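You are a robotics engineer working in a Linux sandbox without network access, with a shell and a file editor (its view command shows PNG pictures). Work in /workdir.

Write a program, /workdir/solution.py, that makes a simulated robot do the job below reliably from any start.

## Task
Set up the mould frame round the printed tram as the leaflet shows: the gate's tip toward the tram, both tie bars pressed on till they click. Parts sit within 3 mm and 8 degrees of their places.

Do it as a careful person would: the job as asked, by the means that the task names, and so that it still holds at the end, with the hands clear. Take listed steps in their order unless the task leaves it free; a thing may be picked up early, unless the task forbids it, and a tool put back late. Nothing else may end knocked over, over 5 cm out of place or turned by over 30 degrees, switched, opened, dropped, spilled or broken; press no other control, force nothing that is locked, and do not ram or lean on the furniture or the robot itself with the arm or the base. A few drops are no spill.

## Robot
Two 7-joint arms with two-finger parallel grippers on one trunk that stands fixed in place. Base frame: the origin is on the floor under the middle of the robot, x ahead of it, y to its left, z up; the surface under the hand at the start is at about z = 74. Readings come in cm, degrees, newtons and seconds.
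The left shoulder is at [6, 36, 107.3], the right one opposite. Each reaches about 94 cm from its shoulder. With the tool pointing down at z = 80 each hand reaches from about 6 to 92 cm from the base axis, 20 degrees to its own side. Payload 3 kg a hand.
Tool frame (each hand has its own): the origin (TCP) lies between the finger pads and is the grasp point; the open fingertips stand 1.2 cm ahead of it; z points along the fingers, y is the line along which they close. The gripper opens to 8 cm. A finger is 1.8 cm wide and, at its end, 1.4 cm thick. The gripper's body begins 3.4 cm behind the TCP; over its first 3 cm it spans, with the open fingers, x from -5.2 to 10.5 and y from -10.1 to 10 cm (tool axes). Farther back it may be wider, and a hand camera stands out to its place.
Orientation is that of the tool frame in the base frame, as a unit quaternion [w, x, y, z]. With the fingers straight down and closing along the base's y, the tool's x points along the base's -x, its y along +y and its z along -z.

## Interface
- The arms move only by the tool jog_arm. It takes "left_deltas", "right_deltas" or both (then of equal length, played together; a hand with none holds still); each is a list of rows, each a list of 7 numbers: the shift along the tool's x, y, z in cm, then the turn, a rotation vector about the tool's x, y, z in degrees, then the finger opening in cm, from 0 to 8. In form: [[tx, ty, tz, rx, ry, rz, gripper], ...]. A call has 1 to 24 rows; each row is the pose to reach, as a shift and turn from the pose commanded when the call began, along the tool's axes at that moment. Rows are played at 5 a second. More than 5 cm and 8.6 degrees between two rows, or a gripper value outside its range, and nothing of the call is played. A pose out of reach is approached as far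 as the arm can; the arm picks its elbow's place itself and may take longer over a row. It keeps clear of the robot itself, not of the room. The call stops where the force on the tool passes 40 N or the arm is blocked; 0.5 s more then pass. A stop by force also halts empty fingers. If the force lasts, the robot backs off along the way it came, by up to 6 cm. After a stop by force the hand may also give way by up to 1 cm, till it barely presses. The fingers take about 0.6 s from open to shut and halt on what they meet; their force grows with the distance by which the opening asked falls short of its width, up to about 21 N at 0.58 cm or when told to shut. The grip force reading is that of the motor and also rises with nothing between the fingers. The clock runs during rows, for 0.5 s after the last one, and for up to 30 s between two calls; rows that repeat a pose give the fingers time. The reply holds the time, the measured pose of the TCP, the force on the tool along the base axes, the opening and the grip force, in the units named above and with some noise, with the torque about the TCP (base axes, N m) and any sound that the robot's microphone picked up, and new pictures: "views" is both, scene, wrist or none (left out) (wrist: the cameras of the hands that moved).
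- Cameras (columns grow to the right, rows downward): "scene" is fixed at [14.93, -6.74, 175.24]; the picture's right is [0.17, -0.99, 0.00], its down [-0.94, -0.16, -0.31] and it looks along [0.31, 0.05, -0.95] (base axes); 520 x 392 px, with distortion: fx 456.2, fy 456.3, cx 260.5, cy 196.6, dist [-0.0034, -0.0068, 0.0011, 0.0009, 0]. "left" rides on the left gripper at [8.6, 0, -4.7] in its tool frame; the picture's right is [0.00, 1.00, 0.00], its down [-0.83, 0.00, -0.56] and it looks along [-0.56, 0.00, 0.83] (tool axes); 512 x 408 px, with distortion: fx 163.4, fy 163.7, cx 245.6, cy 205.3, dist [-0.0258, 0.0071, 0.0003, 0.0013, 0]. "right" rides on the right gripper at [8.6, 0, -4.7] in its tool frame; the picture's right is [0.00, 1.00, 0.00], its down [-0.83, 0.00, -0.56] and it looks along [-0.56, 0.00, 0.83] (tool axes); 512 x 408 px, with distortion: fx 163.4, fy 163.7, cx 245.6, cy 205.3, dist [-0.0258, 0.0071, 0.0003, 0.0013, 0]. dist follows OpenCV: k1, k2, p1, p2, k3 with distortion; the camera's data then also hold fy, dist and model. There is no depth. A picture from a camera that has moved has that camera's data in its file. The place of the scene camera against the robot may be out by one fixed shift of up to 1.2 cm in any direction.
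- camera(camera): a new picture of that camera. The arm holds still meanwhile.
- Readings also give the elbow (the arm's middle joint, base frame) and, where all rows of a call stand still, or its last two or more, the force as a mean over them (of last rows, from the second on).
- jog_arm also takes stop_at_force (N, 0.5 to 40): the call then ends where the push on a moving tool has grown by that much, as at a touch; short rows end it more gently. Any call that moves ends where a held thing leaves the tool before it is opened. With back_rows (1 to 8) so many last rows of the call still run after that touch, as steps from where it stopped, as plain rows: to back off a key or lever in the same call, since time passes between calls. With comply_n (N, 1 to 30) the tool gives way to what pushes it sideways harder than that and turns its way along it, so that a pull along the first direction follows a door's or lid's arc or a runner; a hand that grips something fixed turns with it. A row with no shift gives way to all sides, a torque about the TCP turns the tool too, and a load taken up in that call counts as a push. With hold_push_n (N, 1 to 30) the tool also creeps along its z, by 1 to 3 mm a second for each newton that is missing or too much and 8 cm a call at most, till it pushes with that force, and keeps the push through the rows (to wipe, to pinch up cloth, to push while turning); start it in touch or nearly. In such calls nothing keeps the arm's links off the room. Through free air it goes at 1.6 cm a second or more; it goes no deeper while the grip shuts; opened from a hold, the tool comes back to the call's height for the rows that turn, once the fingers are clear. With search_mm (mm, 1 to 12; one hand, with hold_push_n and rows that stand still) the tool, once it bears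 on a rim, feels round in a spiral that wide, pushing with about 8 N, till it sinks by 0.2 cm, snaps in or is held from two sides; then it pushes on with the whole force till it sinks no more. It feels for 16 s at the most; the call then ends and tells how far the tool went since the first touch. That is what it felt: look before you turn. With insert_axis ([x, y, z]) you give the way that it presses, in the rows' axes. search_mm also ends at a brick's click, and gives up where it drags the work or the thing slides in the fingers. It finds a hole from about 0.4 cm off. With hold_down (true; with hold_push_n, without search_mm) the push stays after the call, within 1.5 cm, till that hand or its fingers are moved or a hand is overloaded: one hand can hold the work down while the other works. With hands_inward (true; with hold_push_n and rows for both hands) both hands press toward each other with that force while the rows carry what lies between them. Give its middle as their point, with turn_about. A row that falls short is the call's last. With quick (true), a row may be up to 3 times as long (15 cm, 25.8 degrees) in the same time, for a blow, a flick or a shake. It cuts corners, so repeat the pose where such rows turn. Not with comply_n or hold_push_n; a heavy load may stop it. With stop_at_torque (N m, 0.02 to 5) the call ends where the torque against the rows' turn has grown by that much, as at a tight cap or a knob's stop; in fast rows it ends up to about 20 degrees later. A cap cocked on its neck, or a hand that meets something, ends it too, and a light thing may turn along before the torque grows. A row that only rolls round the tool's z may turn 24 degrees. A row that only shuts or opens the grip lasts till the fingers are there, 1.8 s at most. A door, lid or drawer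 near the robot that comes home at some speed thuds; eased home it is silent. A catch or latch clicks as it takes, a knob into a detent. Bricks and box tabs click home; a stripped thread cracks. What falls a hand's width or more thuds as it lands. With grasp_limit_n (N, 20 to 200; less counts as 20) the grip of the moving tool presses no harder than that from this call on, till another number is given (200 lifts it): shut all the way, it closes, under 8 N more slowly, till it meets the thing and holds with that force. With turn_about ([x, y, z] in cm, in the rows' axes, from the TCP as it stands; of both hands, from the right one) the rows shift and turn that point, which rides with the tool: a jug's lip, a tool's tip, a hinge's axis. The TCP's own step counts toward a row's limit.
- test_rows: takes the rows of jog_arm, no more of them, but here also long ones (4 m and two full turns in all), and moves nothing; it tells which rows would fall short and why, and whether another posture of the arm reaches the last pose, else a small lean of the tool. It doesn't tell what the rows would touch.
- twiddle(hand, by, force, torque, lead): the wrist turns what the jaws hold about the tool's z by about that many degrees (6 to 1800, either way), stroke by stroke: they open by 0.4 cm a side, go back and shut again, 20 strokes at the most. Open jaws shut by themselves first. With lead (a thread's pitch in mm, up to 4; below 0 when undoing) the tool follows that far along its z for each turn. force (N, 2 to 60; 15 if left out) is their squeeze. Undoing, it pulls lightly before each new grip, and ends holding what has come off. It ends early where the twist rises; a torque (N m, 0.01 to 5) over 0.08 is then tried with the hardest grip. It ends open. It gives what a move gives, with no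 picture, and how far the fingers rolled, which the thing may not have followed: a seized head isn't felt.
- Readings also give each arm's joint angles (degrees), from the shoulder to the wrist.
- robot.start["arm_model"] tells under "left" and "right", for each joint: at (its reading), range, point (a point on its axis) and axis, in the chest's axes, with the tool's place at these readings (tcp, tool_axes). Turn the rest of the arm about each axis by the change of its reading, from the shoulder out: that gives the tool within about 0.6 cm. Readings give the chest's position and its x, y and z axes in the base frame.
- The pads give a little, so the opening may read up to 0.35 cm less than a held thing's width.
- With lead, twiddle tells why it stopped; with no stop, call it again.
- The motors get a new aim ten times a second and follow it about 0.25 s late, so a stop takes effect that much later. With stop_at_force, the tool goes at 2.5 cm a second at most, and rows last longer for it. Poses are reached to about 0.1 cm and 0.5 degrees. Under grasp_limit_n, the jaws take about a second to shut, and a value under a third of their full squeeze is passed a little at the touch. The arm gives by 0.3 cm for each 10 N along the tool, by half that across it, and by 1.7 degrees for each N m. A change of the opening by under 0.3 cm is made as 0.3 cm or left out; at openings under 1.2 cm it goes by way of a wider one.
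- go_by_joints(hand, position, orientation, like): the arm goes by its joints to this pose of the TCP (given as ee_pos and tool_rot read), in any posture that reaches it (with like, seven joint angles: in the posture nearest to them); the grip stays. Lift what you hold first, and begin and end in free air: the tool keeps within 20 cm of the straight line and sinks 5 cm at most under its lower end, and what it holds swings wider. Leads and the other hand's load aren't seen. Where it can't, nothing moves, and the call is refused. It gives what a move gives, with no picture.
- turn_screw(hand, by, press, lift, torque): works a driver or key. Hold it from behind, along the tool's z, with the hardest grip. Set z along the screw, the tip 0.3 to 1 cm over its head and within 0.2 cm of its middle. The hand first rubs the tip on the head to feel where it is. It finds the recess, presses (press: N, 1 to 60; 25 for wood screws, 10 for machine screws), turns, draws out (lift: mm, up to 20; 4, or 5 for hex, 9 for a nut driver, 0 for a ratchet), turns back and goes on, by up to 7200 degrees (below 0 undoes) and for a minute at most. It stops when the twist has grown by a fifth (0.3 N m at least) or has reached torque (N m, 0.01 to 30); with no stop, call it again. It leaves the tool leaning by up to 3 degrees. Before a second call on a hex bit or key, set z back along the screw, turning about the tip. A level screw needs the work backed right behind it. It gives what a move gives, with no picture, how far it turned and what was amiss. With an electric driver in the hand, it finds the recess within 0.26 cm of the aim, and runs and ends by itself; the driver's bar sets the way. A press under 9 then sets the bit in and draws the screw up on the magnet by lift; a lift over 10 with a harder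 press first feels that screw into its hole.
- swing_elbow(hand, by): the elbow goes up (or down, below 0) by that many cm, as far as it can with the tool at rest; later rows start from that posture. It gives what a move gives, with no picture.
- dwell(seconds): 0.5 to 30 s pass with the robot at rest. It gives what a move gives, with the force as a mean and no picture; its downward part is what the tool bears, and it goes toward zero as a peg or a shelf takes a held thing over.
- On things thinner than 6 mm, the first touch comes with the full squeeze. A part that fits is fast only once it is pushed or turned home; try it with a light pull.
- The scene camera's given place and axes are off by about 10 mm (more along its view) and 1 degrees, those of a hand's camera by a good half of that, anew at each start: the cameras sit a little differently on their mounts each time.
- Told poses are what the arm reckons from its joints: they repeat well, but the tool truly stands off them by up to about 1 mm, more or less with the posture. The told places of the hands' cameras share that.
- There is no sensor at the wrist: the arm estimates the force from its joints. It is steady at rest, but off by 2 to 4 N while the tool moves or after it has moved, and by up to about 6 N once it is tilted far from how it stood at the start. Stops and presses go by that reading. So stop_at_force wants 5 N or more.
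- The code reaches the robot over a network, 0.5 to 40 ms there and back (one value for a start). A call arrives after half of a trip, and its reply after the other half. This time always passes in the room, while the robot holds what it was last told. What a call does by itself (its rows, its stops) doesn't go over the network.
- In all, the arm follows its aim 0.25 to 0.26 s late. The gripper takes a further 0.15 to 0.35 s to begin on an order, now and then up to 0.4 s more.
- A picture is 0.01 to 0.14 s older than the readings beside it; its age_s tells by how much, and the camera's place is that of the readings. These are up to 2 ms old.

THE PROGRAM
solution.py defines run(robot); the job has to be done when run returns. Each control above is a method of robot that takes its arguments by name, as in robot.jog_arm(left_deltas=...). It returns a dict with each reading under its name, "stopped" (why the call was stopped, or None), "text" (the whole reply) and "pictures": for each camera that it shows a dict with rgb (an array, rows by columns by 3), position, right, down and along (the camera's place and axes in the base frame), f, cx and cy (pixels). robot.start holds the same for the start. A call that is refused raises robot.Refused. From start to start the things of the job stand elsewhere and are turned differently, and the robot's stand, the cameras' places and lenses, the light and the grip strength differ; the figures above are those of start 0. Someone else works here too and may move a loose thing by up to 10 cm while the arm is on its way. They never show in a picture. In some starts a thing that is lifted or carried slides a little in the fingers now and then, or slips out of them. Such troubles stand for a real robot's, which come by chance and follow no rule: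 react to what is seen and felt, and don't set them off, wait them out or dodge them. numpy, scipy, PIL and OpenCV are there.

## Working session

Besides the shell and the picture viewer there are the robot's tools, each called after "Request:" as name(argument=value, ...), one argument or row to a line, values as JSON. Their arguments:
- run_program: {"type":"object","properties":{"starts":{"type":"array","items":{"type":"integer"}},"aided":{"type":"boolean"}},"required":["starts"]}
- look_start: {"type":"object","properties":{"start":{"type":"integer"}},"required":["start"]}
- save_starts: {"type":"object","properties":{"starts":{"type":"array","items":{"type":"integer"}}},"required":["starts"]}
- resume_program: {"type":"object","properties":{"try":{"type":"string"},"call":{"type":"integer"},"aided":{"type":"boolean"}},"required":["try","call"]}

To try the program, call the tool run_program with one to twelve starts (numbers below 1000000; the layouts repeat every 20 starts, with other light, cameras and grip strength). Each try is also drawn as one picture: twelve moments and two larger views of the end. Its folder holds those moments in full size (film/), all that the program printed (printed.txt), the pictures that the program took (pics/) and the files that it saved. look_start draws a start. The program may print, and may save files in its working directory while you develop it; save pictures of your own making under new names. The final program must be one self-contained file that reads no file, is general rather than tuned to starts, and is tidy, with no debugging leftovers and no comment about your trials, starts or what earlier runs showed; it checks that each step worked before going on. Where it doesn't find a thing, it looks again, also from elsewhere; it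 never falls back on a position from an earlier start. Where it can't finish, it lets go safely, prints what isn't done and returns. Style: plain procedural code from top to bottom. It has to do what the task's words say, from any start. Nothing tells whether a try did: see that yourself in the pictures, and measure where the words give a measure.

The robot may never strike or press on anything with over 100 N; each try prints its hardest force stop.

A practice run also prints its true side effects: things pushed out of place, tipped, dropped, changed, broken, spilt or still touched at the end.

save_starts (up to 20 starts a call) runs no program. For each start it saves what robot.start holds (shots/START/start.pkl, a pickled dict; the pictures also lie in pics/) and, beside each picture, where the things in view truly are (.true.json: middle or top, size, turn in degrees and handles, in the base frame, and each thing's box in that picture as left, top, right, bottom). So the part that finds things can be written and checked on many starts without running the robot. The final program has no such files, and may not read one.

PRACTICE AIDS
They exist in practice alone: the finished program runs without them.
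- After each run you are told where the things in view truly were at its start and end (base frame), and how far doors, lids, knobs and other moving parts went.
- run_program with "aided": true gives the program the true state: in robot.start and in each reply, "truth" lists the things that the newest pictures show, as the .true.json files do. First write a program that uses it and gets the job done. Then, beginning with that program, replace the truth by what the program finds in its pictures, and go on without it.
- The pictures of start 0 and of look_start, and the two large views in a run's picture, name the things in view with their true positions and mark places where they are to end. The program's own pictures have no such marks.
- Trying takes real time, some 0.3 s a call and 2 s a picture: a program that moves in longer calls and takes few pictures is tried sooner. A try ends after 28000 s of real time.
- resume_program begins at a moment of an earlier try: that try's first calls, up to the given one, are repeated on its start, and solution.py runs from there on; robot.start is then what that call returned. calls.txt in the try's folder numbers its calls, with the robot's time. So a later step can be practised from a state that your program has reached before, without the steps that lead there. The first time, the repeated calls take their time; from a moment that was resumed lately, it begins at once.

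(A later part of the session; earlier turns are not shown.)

```bash
cd /workdir; cat src/k_pick.py src/y_run.py src/z_dev.py; cat hooks/drop.py; cat hooks/flat.py
```

```text
# ---------------------------------------------------------------- handling a loose part

def come_down(part, hand, tool, opening):
    """Brings the fingers down beside a part, checking on the way that it lies as was thought.
    Tool is the pose to reach, in the part's axes. Returns the pictures taken on the way."""
    job.focus = centre(part)[:2]
    views = [side_view(hand, part)] if "wall" in part.kind else []
    travel(hand, shift(z=7) @ resting(part) @ tool, opening)
    before, views = part.pose, views + [take_view(hand)]
    score = refit(part, views)
    if "wall" not in part.kind and rest_of(part.pose) == 0:
        for rival in find(part.kind, views, besides(part), job.focus, 4, 1):
            if rival.score > score + 0.1:
                part.pose = rival.pose
                raise Setback("it lies otherwise than it seemed to")
    check(score > FAINT and apart(before, part.pose) < 0.8, "it is not where it was seen")
    goal = resting(part) @ tool
    move(hand, shift(z=7) @ goal)
    lower(hand, goal)
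    if apply(part.pose, SHAPES[part.kind].corners)[:, 2].max() < TABLE + 0.8:  # a thin part is taken right at the table
        creep(hand, shift(z=-0.5) @ goal, 5, 0.15)
        jog(hand, [shift(z=0.04) @ job.aim[hand]] * 2)
    return views


def pick(plan):
    """Grips a part and lifts it."""
    part, hand = plan.part, plan.hand
    views = come_down(part, hand, plan.grip, plan.opening) + [take_view(hand)]
    before = part.pose
    check(refit(part, views) > FAINT and apart(before, part.pose) < 0.4, "it is not between the fingers")
    width = set_opening(hand, 0)
    if not plan.width - 0.3 < width < plan.span + 0.2:
        set_opening(hand, plan.opening)
        raise Setback("the fingers did not shut on it")
    if width > 0.6 * plan.width + 0.4 * plan.span:
        plan.hold = plan.grip
    offset = to_row(inverse(tool_pose(hand)) @ (part.pose if plan.goal is not None else resting(part)) @ plan.grip)
    plan.in_hand = from_row(offset * [1, 0, 1, 0, 1, 0]) @ inverse(plan.hold)
    job.things, job.load, job.taken = besides(part), plan, part
    move(hand, shift(z=3) @ job.aim[hand], 1.0)


def push(plan):
    """Pushes a part over the table with the closed fingertips."""
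    part, hand = plan.part, plan.hand
    start, end = (inverse(resting(part)) @ pose for pose in (plan.start, plan.end))
    come_down(part, hand, start, 0)
    start, end = (resting(part) @ pose for pose in (start, end))
    job.things = besides(part)
    short = creep(hand, end, 12)
    creep(hand, shift(*0.5 * unit(start[:3, 3] - end[:3, 3])) @ job.aim[hand])
    check(short < 1, "it does not slide")


def release(opening):
    hand, job.load = job.load.hand, None
    set_opening(hand, opening)
    move(hand, shift(z=7) @ tool_pose(hand), 2.0)


def set_down(place):
    """Sets the held part down in the open, or an upright wall back where it stood."""
    load = job.load
    if "wall" in load.part.kind and load.goal is not None:
        spot = after = load.part.pose
    else:
        spot, after = open_spot(load, place, make_room(job.things))
    tool = spot @ inverse(load.in_hand)
    travel(load.hand, shift(z=2.5) @ tool, 0, 6)
    creep(load.hand, shift(z=-0.3) @ tool, 6)
    job.left = make_thing(load.part.kind, after)
    job.focus = centre(job.left)[:2]
    release(load.opening)


# ---------------------------------------------------------------- putting a part in its place

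ENTRY = {  # the height over its place at which a part can first meet the frame
    "bed": STUD - PLATE, "cone": 0.6, "tram": 0.5, "gate": 0.5,
    "long wall": STUD - PLATE, "short wall": STUD - PLATE, "tie bar": STUD - POST,
}


def seen_place(view, kind, place, others):
    """Where a view shows a place to be: by the base, and for the parts that go on the bed, by the bed."""
    base = make_thing("base", job.base[view.hand])
    base.pose, _ = fit(base, [view], others[1:], (0.15, 0.15, 0.1, 0.2, 0.2, 0.3), (4, 3, 2, 1.5))
    if kind not in ("cone", "tram", "gate"):
        return upright(base.pose @ place)
    bed = make_thing("bed", base.pose @ PLACES["bed"][0])
    rest = [base] + [thing for thing in others[1:] if thing.kind != "bed"]
    bed.pose, _ = fit(bed, [view], rest, (0.1, 0.1, 0.05, 0.1, 0.1, 0.3), (3, 2, 1.5))
    return upright(bed.pose @ inverse(PLACES["bed"][0]) @ place)


def seen_in_hand(view, load):
    """Where a view shows the held part to be, which may have slid down between the fingers."""
    def judged(drop, spread):
        trial = make_thing(load.part.kind, shift(z=-drop) @ expected)
        trial.pose, support = fit(trial, [view], job.things, spread, (4, 3, 2, 1.5), view.tool)
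        return trial.pose, support * np.sqrt(max(colour_match(trial, [view], job.things), 0))

    expected = view.tool @ load.in_hand
    best, merit = judged(0, (0.04, 0.05, 0.05, 0.2, 0.3, 0.4))
    merit = max(merit + 0.05, 0.4)
    for drop in (0.25, 0.5, 0.75) if "wall" not in load.part.kind else ():
        pose, score = judged(drop, (0.005, 0.05, 0.3, 0.2, 0.1, 0.4))
        if score > merit and expected[2, 3] - pose[2, 3] > 0.1:
            best, merit = pose, score
    return best


def line_up(load, place):
    """Brings the held part to just over its place, by sight. Returns the tool's pose for the part in its place."""
    hand, kind = load.hand, load.part.kind
    target = job.base[hand] @ place
    travel(hand, shift(z=max(ENTRY[kind] + 2, 5)) @ target @ inverse(load.in_hand), 0, 10)
    for _ in range(2):
        view = take_view(hand)
        held = make_thing(kind, seen_in_hand(view, load))
        load.in_hand = inverse(view.tool) @ held.pose
        goal = seen_place(view, kind, place, job.things + [held]) @ inverse(load.in_hand)
        move(hand, shift(z=job.aim[hand][2, 3] - goal[2, 3]) @ goal)
        creep(hand, shift(z=ENTRY[kind] + 0.5) @ goal)
    return goal


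def seat(load, goal):
    """Lowers the held part till it bears on something, feeling for its place where it catches early."""
    hand, wall = load.hand, "wall" in load.part.kind
    home = 1.2 if wall else 0.3  # a wall's slide in the fingers does not show
    if wall and creep(hand, shift(z=POST - PLATE - 0.2) @ goal) < 0.4:
        for along in (0.15, -0.15, 0):
            jog(hand, [shift(z=POST - PLATE - 0.2) @ goal @ shift(along)] * 2)
    if creep(hand, shift(z=-0.15) @ goal) > home + 0.15:
        bear_down(hand, 10, 1, search_mm=2.5, insert_axis=(-goal[2, :3]).tolist())
    elif not job.reply["stopped"]:
        creep(hand, shift(z=-1.3) @ goal, 6, 0.15)
    height = tool_pose(hand)[2, 3] - goal[2, 3]
    if not -1 < height < home:
        creep(hand, shift(z=ENTRY[load.part.kind] + 0.5) @ goal)
        raise Setback("it does not go in")


def press_home(hand, part):
    """Presses on the middle of a tie bar with the closed fingertips. Returns whether it clicked."""
    top = part.pose @ shift(z=SHAPES[part.kind].high[2] + 1.2)
    tool = min((top @ turn("z", angle) @ DOWN for angle in (0, 180)),
               key=lambda pose: posture_cost(hand, pose) + 0.01 * gap(pose, job.aim[hand])[1])
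    job.opening[hand] = 0
    move(hand, shift(z=3) @ tool)
    creep(hand, shift(z=-0.2) @ tool)
    for force in (25, 30):
        if not job.clicked:
            bear_down(hand, force, 2.4)
    move(hand, shift(z=7) @ tool, 2.0)
    return job.clicked


def in_place(part, view):
    """Whether a view shows a part sitting in its place."""
    others = besides(part)
    part.pose = seen_place(view, part.kind, part.place, others + [part])
    pose, support = fit(part, [view], others, (0.2, 0.2, 0.1, 2, 2, 2 * (part.kind != "cone")), (4, 3, 2, 1.5))
    distance, angle = gap(part.pose, pose)
    return support > 0.55 and distance < 0.3 and angle < 6


def put_in(load):
    """Puts the held part in its place, lets go and checks that it sits there."""
    hand, part = load.hand, load.part
    place = inverse(job.things[0].pose) @ load.goal
    goal = line_up(load, place)
    job.focus, job.clicked = goal[:2, 3], False
    seat(load, goal)
    part.pose = goal @ load.in_hand
    release(release_opening(load))
    part.place = place
    job.things.append(part)
    if part.kind == "tie bar":
        seated = job.clicked or press_home(hand, part)
    else:
        seated = "wall" not in part.kind and in_place(part, take_view(hand)) or any(
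            in_place(part, side_view(hand, part, angles)) for angles in ((90, 60, 120, -90), (-90, -60, -120, 45)))
    if not seated:
        job.things = besides(part)
        raise Setback("it does not sit in its place")


# ---------------------------------------------------------------- the job

def choose(kind, place):
    """The cheapest plan for any loose part of a kind: a grasp or, where that is awkward, a push. None if there is none."""
    best = None
    for planner in (plan_grasp, plan_push):
        for part in loose(kind):
            best = planner(part, place, make_room(besides(part)), best.cost if best else 20) or best
        if best and best.cost < 7:
            break
    return best


def fill(kind, place):
    """Gets a part of a kind into a place, looking again after each setback. Returns whether it is there."""
    everywhere = job.things[0].pose[:2, 3] + np.array([(-4, 22), (14, 14), (-8, 0), (14, -14), (-4, -22)])
    for attempt in range(14):
        plan = None
        try:
            if job.load:
                set_down(place)
            if attempt:
                look_again(np.array([job.focus]))
            if not loose(kind) or attempt == 7:
                look_again(everywhere)
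            check(loose(kind), "it is not to be seen")
            job.focus = loose(kind)[0].pose[:2, 3]
            plan = choose(kind, place)
            check(plan, "there is no room for the hand beside it")
            untangle(plan.hand)
            if hasattr(plan, "end"):
                push(plan)
                continue
            pick(plan)
            if plan.goal is not None:
                put_in(plan)
                return True
        except (Setback, job.robot.Refused) as setback:
            print(f"{kind}: {setback}")
            job.failed += [plan.start] if plan else []
    return False


def withdraw(place):
    """Sets down whatever is held and takes both hands clear."""
    for _ in range(3):
        try:
            if job.load:
                set_down(place)
            for hand in sorted(SIDE, key=lambda hand: gap(job.aim[hand], parking(hand))[0]):
                travel(hand, parking(hand), 8.0, 24)
            return
        except (Setback, job.robot.Refused) as setback:
            print(f"withdrawing: {setback}")


def run(robot):
    job.robot, job.reply = robot, robot.start
    job.aim = {hand: tool_pose(hand) for hand in SIDE}
    job.opening = {hand: 8.0 for hand in SIDE}
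    job.mount = {hand: np.eye(4) for hand in SIDE}
    job.base, job.things, job.failed, job.clicked = {}, [], [], False
    job.surroundings, job.load, job.taken, job.left = np.zeros(MAP_SIZE, np.float32), None, None, None
    steps = [(kind, place) for kind, places in PLACES.items() for place in places]
    for nearer in (0, 5, -4):
        try:
            survey(nearer)
            break
        except (Setback, robot.Refused) as setback:
            print(f"survey: {setback}")
    if job.things:
        job.focus = job.things[0].pose[:2, 3]
        while steps and fill(*steps[0]):
            steps.pop(0)
    withdraw(steps[0][1] if steps else None)
    print("Not done: " + ", ".join(kind for kind, _ in steps) if steps else "The mould frame is set up.")


# ======== development hooks (not part of the final program)
import pickle as _pk, time as _tm, sys as _sys, re as _re, builtins as _bi
np.set_printoptions(suppress=True, linewidth=200, precision=2)
_n = [0]; _calls = [0]; _fits = []
_logf = open('log.txt', 'w')
def _names():
    f = _sys._getframe(3); names = []
    while f and len(names) < 2:
        if f.f_code.co_name[0] not in '<_' and f.f_code.co_name not in ('fit', 'jog', 'wrapped'): names.append(f.f_code.co_name)
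        f = f.f_back
    return names
def _log(*a):
    _bi.print('#%d' % _calls[0], '<'.join(_names()), *a, file=_logf, flush=True)
def print(*a):
    _log('PRINT', *a); _bi.print(*a)
def _show(T): return '(%.2f %.2f %.2f|%.1f t%.1f)' % (*T[:3, 3], np.degrees(np.arctan2(T[1, 0], T[0, 0])), np.degrees(np.arccos(min(1, abs(T[2, 2])))))
_make_view = make_view
def make_view(hand, picture, tool, opening):
    v = _make_view(hand, picture, tool, opening)
    v.n = _n[0]; _n[0] += 1
    p = {k: x for k, x in picture.items() if k != 'rgb'}
    p['png'] = cv2.imencode('.png', picture['rgb'])[1]
    p['load'] = job.load and (job.load.part.kind, job.load.in_hand); p['call'] = _calls[0]
    _pk.dump((hand, p, tool, opening, [(t.kind, t.pose, t.place) for t in job.things]), open('view%03d.pkl' % v.n, 'wb'))
    return v
_fit = fit; _slides = []
def fit(thing, views, others, spread, reaches, frame=None, *a, **k):
    T, s = _fit(thing, views, others, spread, reaches, frame, *a, **k)
    who = _sys._getframe(1).f_code.co_name
    if who == 'judged': _slides.append((s, T))
    elif who not in ('best_fit', 'walls_in', 'find_base', 'free_fit'):
        F = shift(*thing.pose[:3, 3]) if frame is None else frame
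        _fits.append((thing.kind, thing.pose, T, [v.n for v in views], [(t.kind, t.pose) for t in others], spread, reaches, frame))
        _log('fit%d' % (len(_fits) - 1), thing.kind, 'v%d' % views[-1].n, _show(T), 'd', to_row(inverse(F) @ T @ inverse(thing.pose) @ F), 's%.2f' % s)
    return T, s
_seen = seen_in_hand
def seen_in_hand(view, load):
    _slides.clear(); T = _seen(view, load)
    d = lambda T: to_row(inverse(view.tool) @ T @ inverse(load.in_hand))
    s1, T1 = max(_slides[1:] or _slides, key=lambda x: x[0])
    _fits.append((load.part.kind, view.tool @ load.in_hand, T, [view.n], [(t.kind, t.pose) for t in job.things]))
    _log('HAND fit%d' % (len(_fits) - 1), load.part.kind, 'v%d' % view.n, 'H0 %.2f' % _slides[0][0], d(_slides[0][1])[[0, 1, 5]], 'H1 %.2f' % s1, d(T1)[[0, 2, 4]], '' if T is _slides[0][1] else 'SLID %s' % d(T)[[0, 2, 4]])
    return T
_jog = jog
def jog(hand, poses, **o):
    r = None
    try:
        r = _jog(hand, poses, **o)
        return r
    finally:
        snd = [l for l in job.reply['text'].split('\n') if l.strip() and not _re.match(r'time|left_|right_|chest|stopped|stops so|.*joints allow', l)]
        if o or r or snd or _sys._getframe(1).f_code.co_name != 'move':
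            why = _re.sub(r'stopped in row \d+ \(\w+ hand\): ', '', job.reply['stopped'] or '')
            _log('jog', hand[0], ' '.join('%s=%s' % (k[:6], x) for k, x in o.items() if k != 'insert_axis'), _show(tool_pose(hand)), 'miss', tool_pose(hand)[:3, 3] - poses[-1][:3, 3], 'F', reading(hand, 'wrist_force'), 'w%.2f' % reading(hand, 'grip_width'), 'TOUCH' if 'as much as' in why else why[:110], snd or '')
def _wrap(name, text):
    f = globals()[name]
    def wrapped(*a, **k):
        t = _tm.process_time(); r = f(*a, **k); t = _tm.process_time() - t
        s = text(r, *a)
        if s: _log(name.upper(), s, '%.0fs' % t if t > 2 else '')
        return r
    globals()[name] = wrapped
def _plan(p, kind, *a):
    if not p: return kind + ' NONE ' + ' '.join(_show(t.pose) for t in loose(kind))
    if hasattr(p, 'grip'): return '%s %s %s cost %.1f grip %s open %.1f %s' % (kind, _show(p.part.pose), p.hand, p.cost, _show(p.grip), p.opening, 'TURN %d lean %.0f' % (p.pitch, np.degrees(np.arcsin(p.start[2, 0]))) if hasattr(p, 'pitch') else 'RELAY' if p.goal is None else '')
    return '%s %s %s cost %.1f PUSH %s to %s' % (kind, _show(p.part.pose), p.hand, p.cost, _show(p.start), _show(p.end))
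_wrap('choose', _plan)
_wrap('refit', lambda r, t, v: '%s %.2f' % (t.kind, r))
_wrap('in_place', lambda r, t, v: '%s %s' % (t.kind, r))
_wrap('find', lambda r, kind, *a: kind + ' ' + ' '.join('%s%.2f' % (_show(t.pose), t.score) for t in r))
_wrap('find_rack', lambda r, *a: 'rack ' + ' '.join('%s%s%.2f' % (t.kind[0], _show(t.pose) if t.kind == 'block' else '', t.score) for t in r))
_wrap('untangle', lambda r, h: '%s %s' % (h[0], reading(h, 'joint angles').round()))
_wrap('open_spot', lambda r, *a: _show(r[0]))
def _lie(t): return '%s (%.2f %.2f %.2f) rest%d tilt %.0f s%.2f' % (t.kind, *centre(t), rest_of(t.pose), np.degrees(np.arccos(np.clip(t.pose[2, 2], -1, 1))), getattr(t, 'score', 0))
def _true(kind, n):
    name = {'bed': 'parting bed', 'cone': 'locating cone', 'tram': 'printed tram', 'gate': 'pouring gate', 'long wall': 'long mould wall', 'short wall': 'short mould wall', 'tie bar': 'tie bar'}[kind]
    return [t for t in _truth.get(n, []) if t['name'] == name]
_lying = []
def _found(r, g, V, others):
    _lying.append((g.kind, g.pose, r.pose, [v.n for v in V], [(t.kind, t.pose) for t in others]))
    T = min(_true(g.kind, V[0].n), key=lambda t: np.linalg.norm(centre(r) - t['centre']), default=None)
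    return 'L%d v%d+%d ' % (len(_lying) - 1, V[0].n, len(V)) + _lie(r) + (' TRUE %s tilt %s' % (T['centre'], T['tilt']) if T else '')
_wrap('find_lying', _found)
class _Robot:
    def __init__(s, r): s.r = r; s.start = r.start; s.Refused = r.Refused
    def __getattr__(s, name):
        def call(**k):
            _calls[0] += 1
            r = getattr(s.r, name)(**k)
            _bi.print('#%d' % _calls[0], name, r.get('text'), file=_raw, flush=True)
            if r.get('truth') and name == 'camera': _truth[_n[0]] = r['truth']
            return r
        return call
_raw = open('raw.txt', 'w'); _truth = {}
_run = run
def run(robot):
    try:
        _run(_Robot(robot))
    finally:
        _pk.dump({k: x for k, x in vars(job).items() if k in ('mount', 'base')}, open('job.pkl', 'wb'))
        _pk.dump(_lying, open('lying.pkl', 'wb'))
        _pk.dump((_fits, _truth), open('fits.pkl', 'wb'))
        np.savez_compressed('maps.npz', s=job.surroundings, m=getattr(job, 'mat', 0))

# ======== drop hook (development only)
_rng = np.random.default_rng(int(abs(1000 * np.sin(_tm.time()))))
_dropped = {}
_DROP = {'bed': 1, 'cone': 3, 'tram': 1, 'gate': 1, 'long wall': 2, 'short wall': 2, 'tie bar': 2}
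_jog2 = jog
def jog(hand, poses, **o):
    load = job.load
    if load and load.hand == hand and not o and getattr(load, 'goal', None) is not None:
        kind = load.part.kind
        if not hasattr(load, 'rows'):
            want = _dropped.get(kind, 0) < _DROP.get(kind, 0) and job.__dict__.get('fresh', True)
            load.rows = int(_rng.integers(3, 20)) if want else 10 ** 6
        if load.rows < len(poses):
            k = load.rows; batch = poses[:k + 3][:22]
            rows = [[*map(float, to_row(inverse(job.aim[hand]) @ p)), 0.0 if i < k else min(load.width + 2, 8.0)] for i, p in enumerate(batch)]
            job.reply = job.robot.jog_arm(**{f"{hand}_deltas": rows})
            job.aim[hand] = batch[-1]; job.opening[hand] = 8.0
            _dropped[kind] = _dropped.get(kind, 0) + 1; job.fresh = False
            job.load, job.focus = None, tool_pose(hand)[:2, 3]
            _log('DROP', kind, _show(tool_pose(hand)))
            raise Setback("it slipped out of the fingers")
        load.rows -= len(poses)
    return _jog2(hand, poses, **o)
_fill = fill
def fill(kind, place):
    job.fresh = True
    return _fill(kind, place)
_fill1 = fill
def fill(kind, place):
    ok = _fill1(kind, place)
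    if not ok:
        _log('PRINT', 'GAVE UP', kind)
        if job.load: set_down(place)
    return ok or kind in ('cone', 'tram', 'gate', 'tie bar')

# ======== experiment: lay walls flat and look closely
_exp = []
def fill(kind, place):
    for kind in ('short wall', 'long wall'):
        place = PLACES[kind][0]
        plan = choose(kind, place); untangle(plan.hand); pick(plan)
        hand = plan.hand
        spot, after = open_spot(plan, place, make_room(job.things))
        tool = spot @ inverse(plan.in_hand)
        travel(hand, shift(z=2.5) @ tool, 0, 6)
        if kind == 'short wall':
            creep(hand, shift(z=-0.3) @ tool, 6)
            job.load = None; set_opening(hand, 3); jog(hand, [job.aim[hand]] * 5)
            v = take_view(hand)
            _log('STAND', [(t['centre'], t['tilt']) for t in _true(kind, v.n)], _show(spot))
            set_opening(hand, 0)
        job.load = None
        move(hand, shift(z=0.35) @ spot @ turn('x', 14) @ inverse(plan.in_hand))
        set_opening(hand, 8); move(hand, shift(z=7) @ job.aim[hand])
        guess = make_thing(kind, spot @ shift(z=0.2) @ turn('x', 90))
        part = find_lying(guess, views_round(guess), job.things)
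        if part.pose[:3, 2] @ guess.pose[:3, 2] < 0: part.pose = part.pose @ shift(z=WALL) @ turn('x', 180)
        _log('UP', part.pose[:3, 2], guess.pose[:3, 2])
        c = centre(part); hand = 'left' if c[1] > 0 else 'right'
        room = make_room(job.things + [part]); views = []
        yaw = np.degrees(np.arctan2(part.pose[1, 2], part.pose[0, 2]))
        for angle in (0, 90, 180, 270):
            for back, h, lean in ((8.6, 2.6, 0), (4, 2.6, 0), (8.6, 5, 0)):
                pose = shift(*c[:2], TABLE + h) @ turn('z', yaw + angle) @ shift(back) @ turn('y', lean) @ DOWN
                if posture_cost(hand, pose) + crowding(room, pose, 8) < 4:
                    travel(hand, pose, 8, 8, [part]); views.append((take_view(hand).n, angle, back, h))
        job.things.append(part); part.place = np.eye(4)
        _exp.append((kind, part.pose, views)); _pk.dump(_exp, open('exp.pkl', 'wb'))
    return False
```

```bash
cd /workdir; cat t31.py; cat t34.py | head -50; cat ed.py; cat rs.sh; cat lg.sh; cat ev.py; ls runs | tail -20
```

```text
from dv import *
def corner_cuts(v,wall,R=0.25,D=0.7):
    """per corner: (is bottom, cut)"""
    shape=SHAPES[wall.kind]
    blue=(v.image[...,2]-v.image[...,0])/(v.image[...,2]+v.image[...,0]+1)
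    blue=v.image[...,2]-v.image[...,0]
    hull=ConvexHull(project(v,apply(wall.pose,shape.corners))).equations
    g=np.stack(np.meshgrid(*[np.arange(-R,R+0.001,0.0125)]*2),-1).reshape(-1,2); g=g[np.hypot(*g.T)<R]
    disc=np.c_[g[:,0],0*g[:,0],g[:,1]]; out=[]
    for x,z in itertools.product((shape.low[0],shape.high[0]),(0,WALL)):
        sx,sz=np.sign(x),(1 if z else -1)
        spots=np.array([[x,0,z],[x-sx*D,0,z],[x,0,z-sz*D],[x-sx*D,0,z-sz*D],[x+sx*0.6,0,z+sz*0.6]])
        P=apply(wall.pose,spots[:,None]+disc); px=project(v,P)
        if not sample(v.area,px,cv2.INTER_NEAREST).all(): continue
        val=sample(blue,px,cv2.INTER_CUBIC); ins,outs=np.median(val[3]),np.median(val[4])
        if ins-outs<25: continue
        seen=(val[:3]>(ins+outs)/2).mean(1); model=((px[:3]@hull[:,:2].T+hull[:,2]).max(-1)<0).mean(1)
        e=seen-model
        if abs(e).max()>0.3: continue
        out.append((z==0,-(e[0]-(e[1]+e[2])/2)))
    return out
if __name__=='__main__':
  for d in sorted(glob.glob('/workdir/runs/025*')):
    d=rundir(d); L=pickle.load(open(d+'/lying.pkl','rb'))
    for (kind,pose,views),l in zip(pickle.load(open(d+'/exp.pkl','rb')),L):
        for name,ns in (('round',l[3]),('close',[x[0] for x in views])):
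            B,T=[],[]
            for n in ns:
                v=loadview(d,n); w=make_thing(kind,pose)
                w.pose,s=fit(w,[v],[],(0.2,0.2,0.1,0.5,0.5,1),(4,3,2,1.5),shift(*centre(w)))
                for b,c in corner_cuts(v,w): (B if b else T).append(round(100*c))
            print(d[-2:],kind[:5],name,'B',sorted(B),'T',sorted(T))
from t32 import *
import dv
_ff=dv.free_fit
def ff(kind,pose,views,others,heights):
    r=_ff(kind,pose,views,others,heights)
    _,s=fit(r,views,others,(0,)*6,(1.5,))
    print('   ',centre(r),'tilt %.0f'%tilt(r.pose),'score %.2f sup %.2f col %.2f'%(r.score,s,colour_match(r,views,others)),'poised',poised(r,heights),'n',sum(len(visible_edges(v,r,others)[0]) for v in views))
    return r
dv.free_fit=ff
for d,i,g,V,others,true,old in cases(sys.argv[1:]):
    print(i,true[:1]); find_lying(g,V,others)
def sub(path, old, new, count=1):
    path='/workdir/src/'+path
    s=open(path).read(); assert old in s, (path, old[:60]); open(path,'w').write(s.replace(old,new,count))
def between(path, a, b, new):
    path='/workdir/src/'+path
    s=open(path).read(); i=s.index(a); j=s.index(b,i) if b else len(s); open(path,'w').write(s[:i]+new+s[j:])
#!/bin/sh
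# rs.sh run call [extra] : dev build that resumes at a call with the things known at the next view
cd /workdir
V=$(python - "$1" "$2" <<'P'
import sys,glob,pickle
for n,f in enumerate(sorted(glob.glob('runs/%s/view*.pkl'%sys.argv[1]))):
    if pickle.load(open(f,'rb'))[1]['call']>int(sys.argv[2]): print(n); break
P
)
./mk.sh dev; python hooks/mkresume.py $1 $V "$3"; echo view $V
#!/bin/sh
# main events of a run
grep -h "FIND_LYING\|CHOOSE\|PRINT\|DROP\|IN_PLACE\|OPEN_SPOT\|search=\|40 N\|thud" /workdir/runs/$1*/log.txt | sed 's/ [a-z_]*<[a-z_]* / /' | cut -c1-${2:-190}
"""events of runs"""
import sys,glob,re,pickle,numpy as np
for d in sorted(sum([glob.glob('/workdir/runs/%s*'%a) for a in sys.argv[1:]],[])):
    L=open(d+'/log.txt').read().split('\n'); out=[]; kind=''
    for l in L:
        n=l.split(' ')[0]
        m=re.search(r'CHOOSE (\w+)',l)
        if m:
            kind=m.group(1)
            if 'RELAY' in l: out.append(n+' relay '+kind)
            if 'TURN' in l: out.append(n+' turn '+kind+' '+l.split('TURN ')[1].split(' ')[0])
            if 'PUSH' in l: out.append(n+' push '+kind)
        if 'PRINT' in l and 'set up' not in l: out.append(n+' '+l.split('PRINT ')[1])
        if 'search=' in l: out.append(n+' search '+kind+('' if 'it sank' in l else '!'))
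        if '40 N' in l: out.append(n+' FORCE')
        if 'SLID' in l: out.append(n+' slid '+kind)
        if 'IN_PLACE' in l and 'False' in l: out.append(n+' notseen '+kind)
        if ' DROP ' in l: out.append(n+' DROP')
        if 'thud' in l: out.append(n+' thud')
    _,TR=pickle.load(open(d+'/fits.pkl','rb')); cz=''
    for n in sorted(TR,reverse=True):
        c=[t['centre'][2] for t in TR[n] if t.get('name')=='locating cone']
        if len(c)==3: cz='cones@v%d/%d %s'%(n,max(TR),c); break
    if TR:
        last={}
        for n in sorted(TR):
            for name in {t['name'] for t in TR[n]}: last[name]=[t for t in TR[n] if t['name']==name]
        cz+=''.join(' TILT %s %s'%(k,t['tilt']) for k,ts in last.items() for t in ts if t.get('tilt',0)>5)
    print(d.split('/')[-1],'DONE' if any('set up' in l for l in L) else 'FAILED',cz,'; '.join(out))
018_start66
018_start69
019_start60
019_start63
019_start64
019_start65
019_start70
019_start71
020_start60
021_start60
022_start65
023_start71
024_start20
024_start21
024_start22
025_start20
025_start21
025_start24
025_start26
025_start27
```

```bash
cd /workdir; cat dv.py; timeout 500 python t31.py 2>&1 | tail -60
```

```text
"""offline helpers on top of the sources"""
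import glob, pickle, json, sys, time, os
src=''.join(open(f).read() for f in sorted(glob.glob('/workdir/src/[a-y]_*.py')))
exec(compile(src,'sol','exec'),globals())
np.set_printoptions(suppress=True,linewidth=200,precision=2)
job.mount={h:np.eye(4) for h in SIDE}
def oldview(f,hand,opening=8):
    p=pickle.load(open(f,'rb')); T=shift(*p['pose'][0]); T[:3,:3]=p['pose'][1]
    v=make_view(hand,p,T,opening); v.area=open_area(v); return v
def survey_views(s):
    d=glob.glob(f'/workdir/runs/00[89]_start{s}')[0]
    return {n:oldview(f'{d}/{n}.pkl','right' if n[0]=='r' else 'left') for n in['r0','r1','l0','l1']}
KN={'parting bed':'bed','printed tram':'tram','pouring gate':'gate','locating cone':'cone','long mould wall':'long wall','short mould wall':'short wall','tie bar':'tie bar','slotted block':'block'}
def from_truth(t):
    k=KN[t['name']]; T=shift(*t['centre'][:2],t['foot_top_z'][0])@turn('z',t['yaw']+(90 if k=='tie bar' else 0))
    if k=='gate': T=T@shift(0.99)
    return make_thing(k,T)
def truth(s):
    out={}
    for f in glob.glob(f'/workdir/shots/{s%20}/pics/*.true.json'):
        for t in json.load(open(f))['things']:
            if t['name'] in KN: out[(t['name'],tuple(t['centre']))]=from_truth(t)
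    return list(out.values())
def yaw_of(T): return np.degrees(np.arctan2(T[1,0],T[0,0]))
def show(T): return '(%.2f %.2f %.2f | %.1f tilt %.1f)'%(*T[:3,3],yaw_of(T),np.degrees(np.arccos(min(1,abs(T[2,2])))))
def overlay(v,things,others=(),sc=3,pad=15,crop=True,text=''):
    im=cv2.resize(np.clip(v.image,0,255).astype(np.uint8),None,fx=sc,fy=sc,interpolation=cv2.INTER_CUBIC); U=[]
    c,_=cv2.findContours(cv2.resize(v.area,None,fx=sc,fy=sc,interpolation=cv2.INTER_NEAREST),cv2.RETR_LIST,cv2.CHAIN_APPROX_SIMPLE); cv2.drawContours(im,c,-1,(255,0,255),1)
    for t in things:
        P,_=visible_edges(v,t,[o for o in list(things)+list(others) if o is not t]); uv=project(v,P); U.append(uv)
        for q in (uv+0.5)*sc-0.5: cv2.circle(im,(int(q[0]*16),int(q[1]*16)),12,(0,255,255),-1,cv2.LINE_AA,4)
    U=np.vstack(U) if U else []
    if crop and len(U):
        a=np.maximum(U.min(0)-pad,0)*sc; b=np.minimum(U.max(0)+pad,[512,408])*sc
        im=im[int(a[1]):int(b[1]),int(a[0]):int(b[0])].copy()
    if text: cv2.putText(im,text,(3,14),0,0.5,(255,255,0),1)
    return im
def tile(ims,cols,f='/workdir/v/a.png',W=None):
    ims=[i for i in ims if i.size]
    if W: ims=[cv2.resize(i,None,fx=W/max(i.shape[:2]),fy=W/max(i.shape[:2]),interpolation=cv2.INTER_AREA) for i in ims]
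    H=max(i.shape[0] for i in ims); W=max(i.shape[1] for i in ims)
    ims=[cv2.copyMakeBorder(i,0,H-i.shape[0],0,W-i.shape[1],0) for i in ims]
    while len(ims)%cols: ims.append(ims[0]*0)
    cv2.imwrite(f,np.vstack([np.hstack(ims[i:i+cols]) for i in range(0,len(ims),cols)])[...,::-1])
def loadview(d,n):
    hand,p,tool,op,mount=pickle.load(open(f'{d}/view{n:03d}.pkl','rb'))
    p['rgb']=cv2.imdecode(p['png'],1); v=make_view(hand,p,tool,op); v.area=open_area(v); v.n=n; return v
def loadrun(d,upto=1000):
    d=d if '/' in d else '/workdir/runs/'+d
    for k,x in pickle.load(open(d+'/job.pkl','rb')).items(): setattr(job,k,x)
    return [loadview(d,n) for n in range(min(upto,len(glob.glob(d+'/view*.pkl'))))]
def hmap(H,top=20):
    im=cv2.applyColorMap(np.clip(np.sqrt(np.maximum(H,0)/top)*255,0,255).astype(np.uint8),cv2.COLORMAP_TURBO)[::-1,::-1,::-1]
    return np.ascontiguousarray(im)
def loadview(d,n):
    hand,p,tool,op,things=pickle.load(open(f'{d}/view{n:03d}.pkl','rb'))
    p['rgb']=cv2.imdecode(p['png'],1); v=make_view(hand,p,tool,op); v.area=open_area(v); v.n=n
    v.things=[make_thing(k,T) for k,T,_ in things] if isinstance(things,list) else []; return v
def rundir(d):
    d=d if '/' in d else '/workdir/runs/'+d
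    for k,x in pickle.load(open(d+'/job.pkl','rb')).items(): setattr(job,k,x)
    return d
20 short round B [10, 12, 13, 14, 14, 15, 15, 17] T [3, 6, 6, 7, 8, 9, 11, 11]
20 short close B [3, 6, 7, 7, 7] T [-1, 1, 1, 2, 3]
20 long  round B [12, 12, 12, 12, 14, 19, 20, 21] T [5, 5, 7, 7, 9, 13, 16]
20 long  close B [1, 3, 4, 6, 7, 8, 8, 9] T [-3, -1, 0, 2, 4, 4]
21 short round B [7, 16, 17, 17, 18, 19, 19, 24] T [7, 7, 12, 17]
21 short close B [4, 6, 7, 8, 8, 9, 10, 10, 11] T [1, 1, 2, 2, 2, 4, 4]
21 long  round B [9, 10, 14, 14, 15, 15, 16, 26] T [0, 5, 6, 10]
21 long  close B [] T []
24 short round B [7, 8, 11, 13, 15, 18, 18] T [7, 9, 11, 11, 16, 17]
24 short close B [6, 7, 8, 8, 8, 8, 8, 8, 9, 9, 9, 10, 10, 11, 12, 14, 14] T [0, 1, 1, 1, 1, 1, 2, 2, 2, 3, 3, 3, 4, 4, 4, 6]
24 long  round B [8, 14, 15, 16, 16, 16, 17, 24] T [-9, -2, 4, 8, 9, 11, 17]
24 long  close B [0, 3, 3, 3, 3, 4, 5, 11] T [-12, -3, -1, 0, 0, 0]
26 short round B [7, 9, 10, 11, 15, 15, 19, 20] T [6, 7, 7, 7, 8, 9, 11]
26 short close B [7, 7, 7, 8, 9, 9, 10, 10, 11, 11] T [0, 0, 0, 0, 1, 1, 2, 2, 2, 2, 3, 5]
26 long  round B [5, 10, 13, 13, 13, 15, 20] T [2, 4, 8, 8, 10]
26 long  close B [5, 7, 7, 10, 12, 12, 14, 15] T [-2, -2, 0, 0, 0, 1, 2, 4, 4, 8]
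27 short round B [7, 11, 13, 14, 14, 15, 17, 18] T [6, 7, 9, 10, 12]
27 short close B [5, 6, 7, 8, 8, 9, 9, 9, 10, 11] T [-1, -1, 0, 0, 1, 1, 1, 2, 3, 4]
27 long  round B [9, 10, 11, 12, 12, 12, 20, 24] T [2, 2, 5, 9, 9, 9, 10]
27 long  close B [6, 7, 7, 8, 8, 9, 11] T [-1, 2, 3, 4]
```

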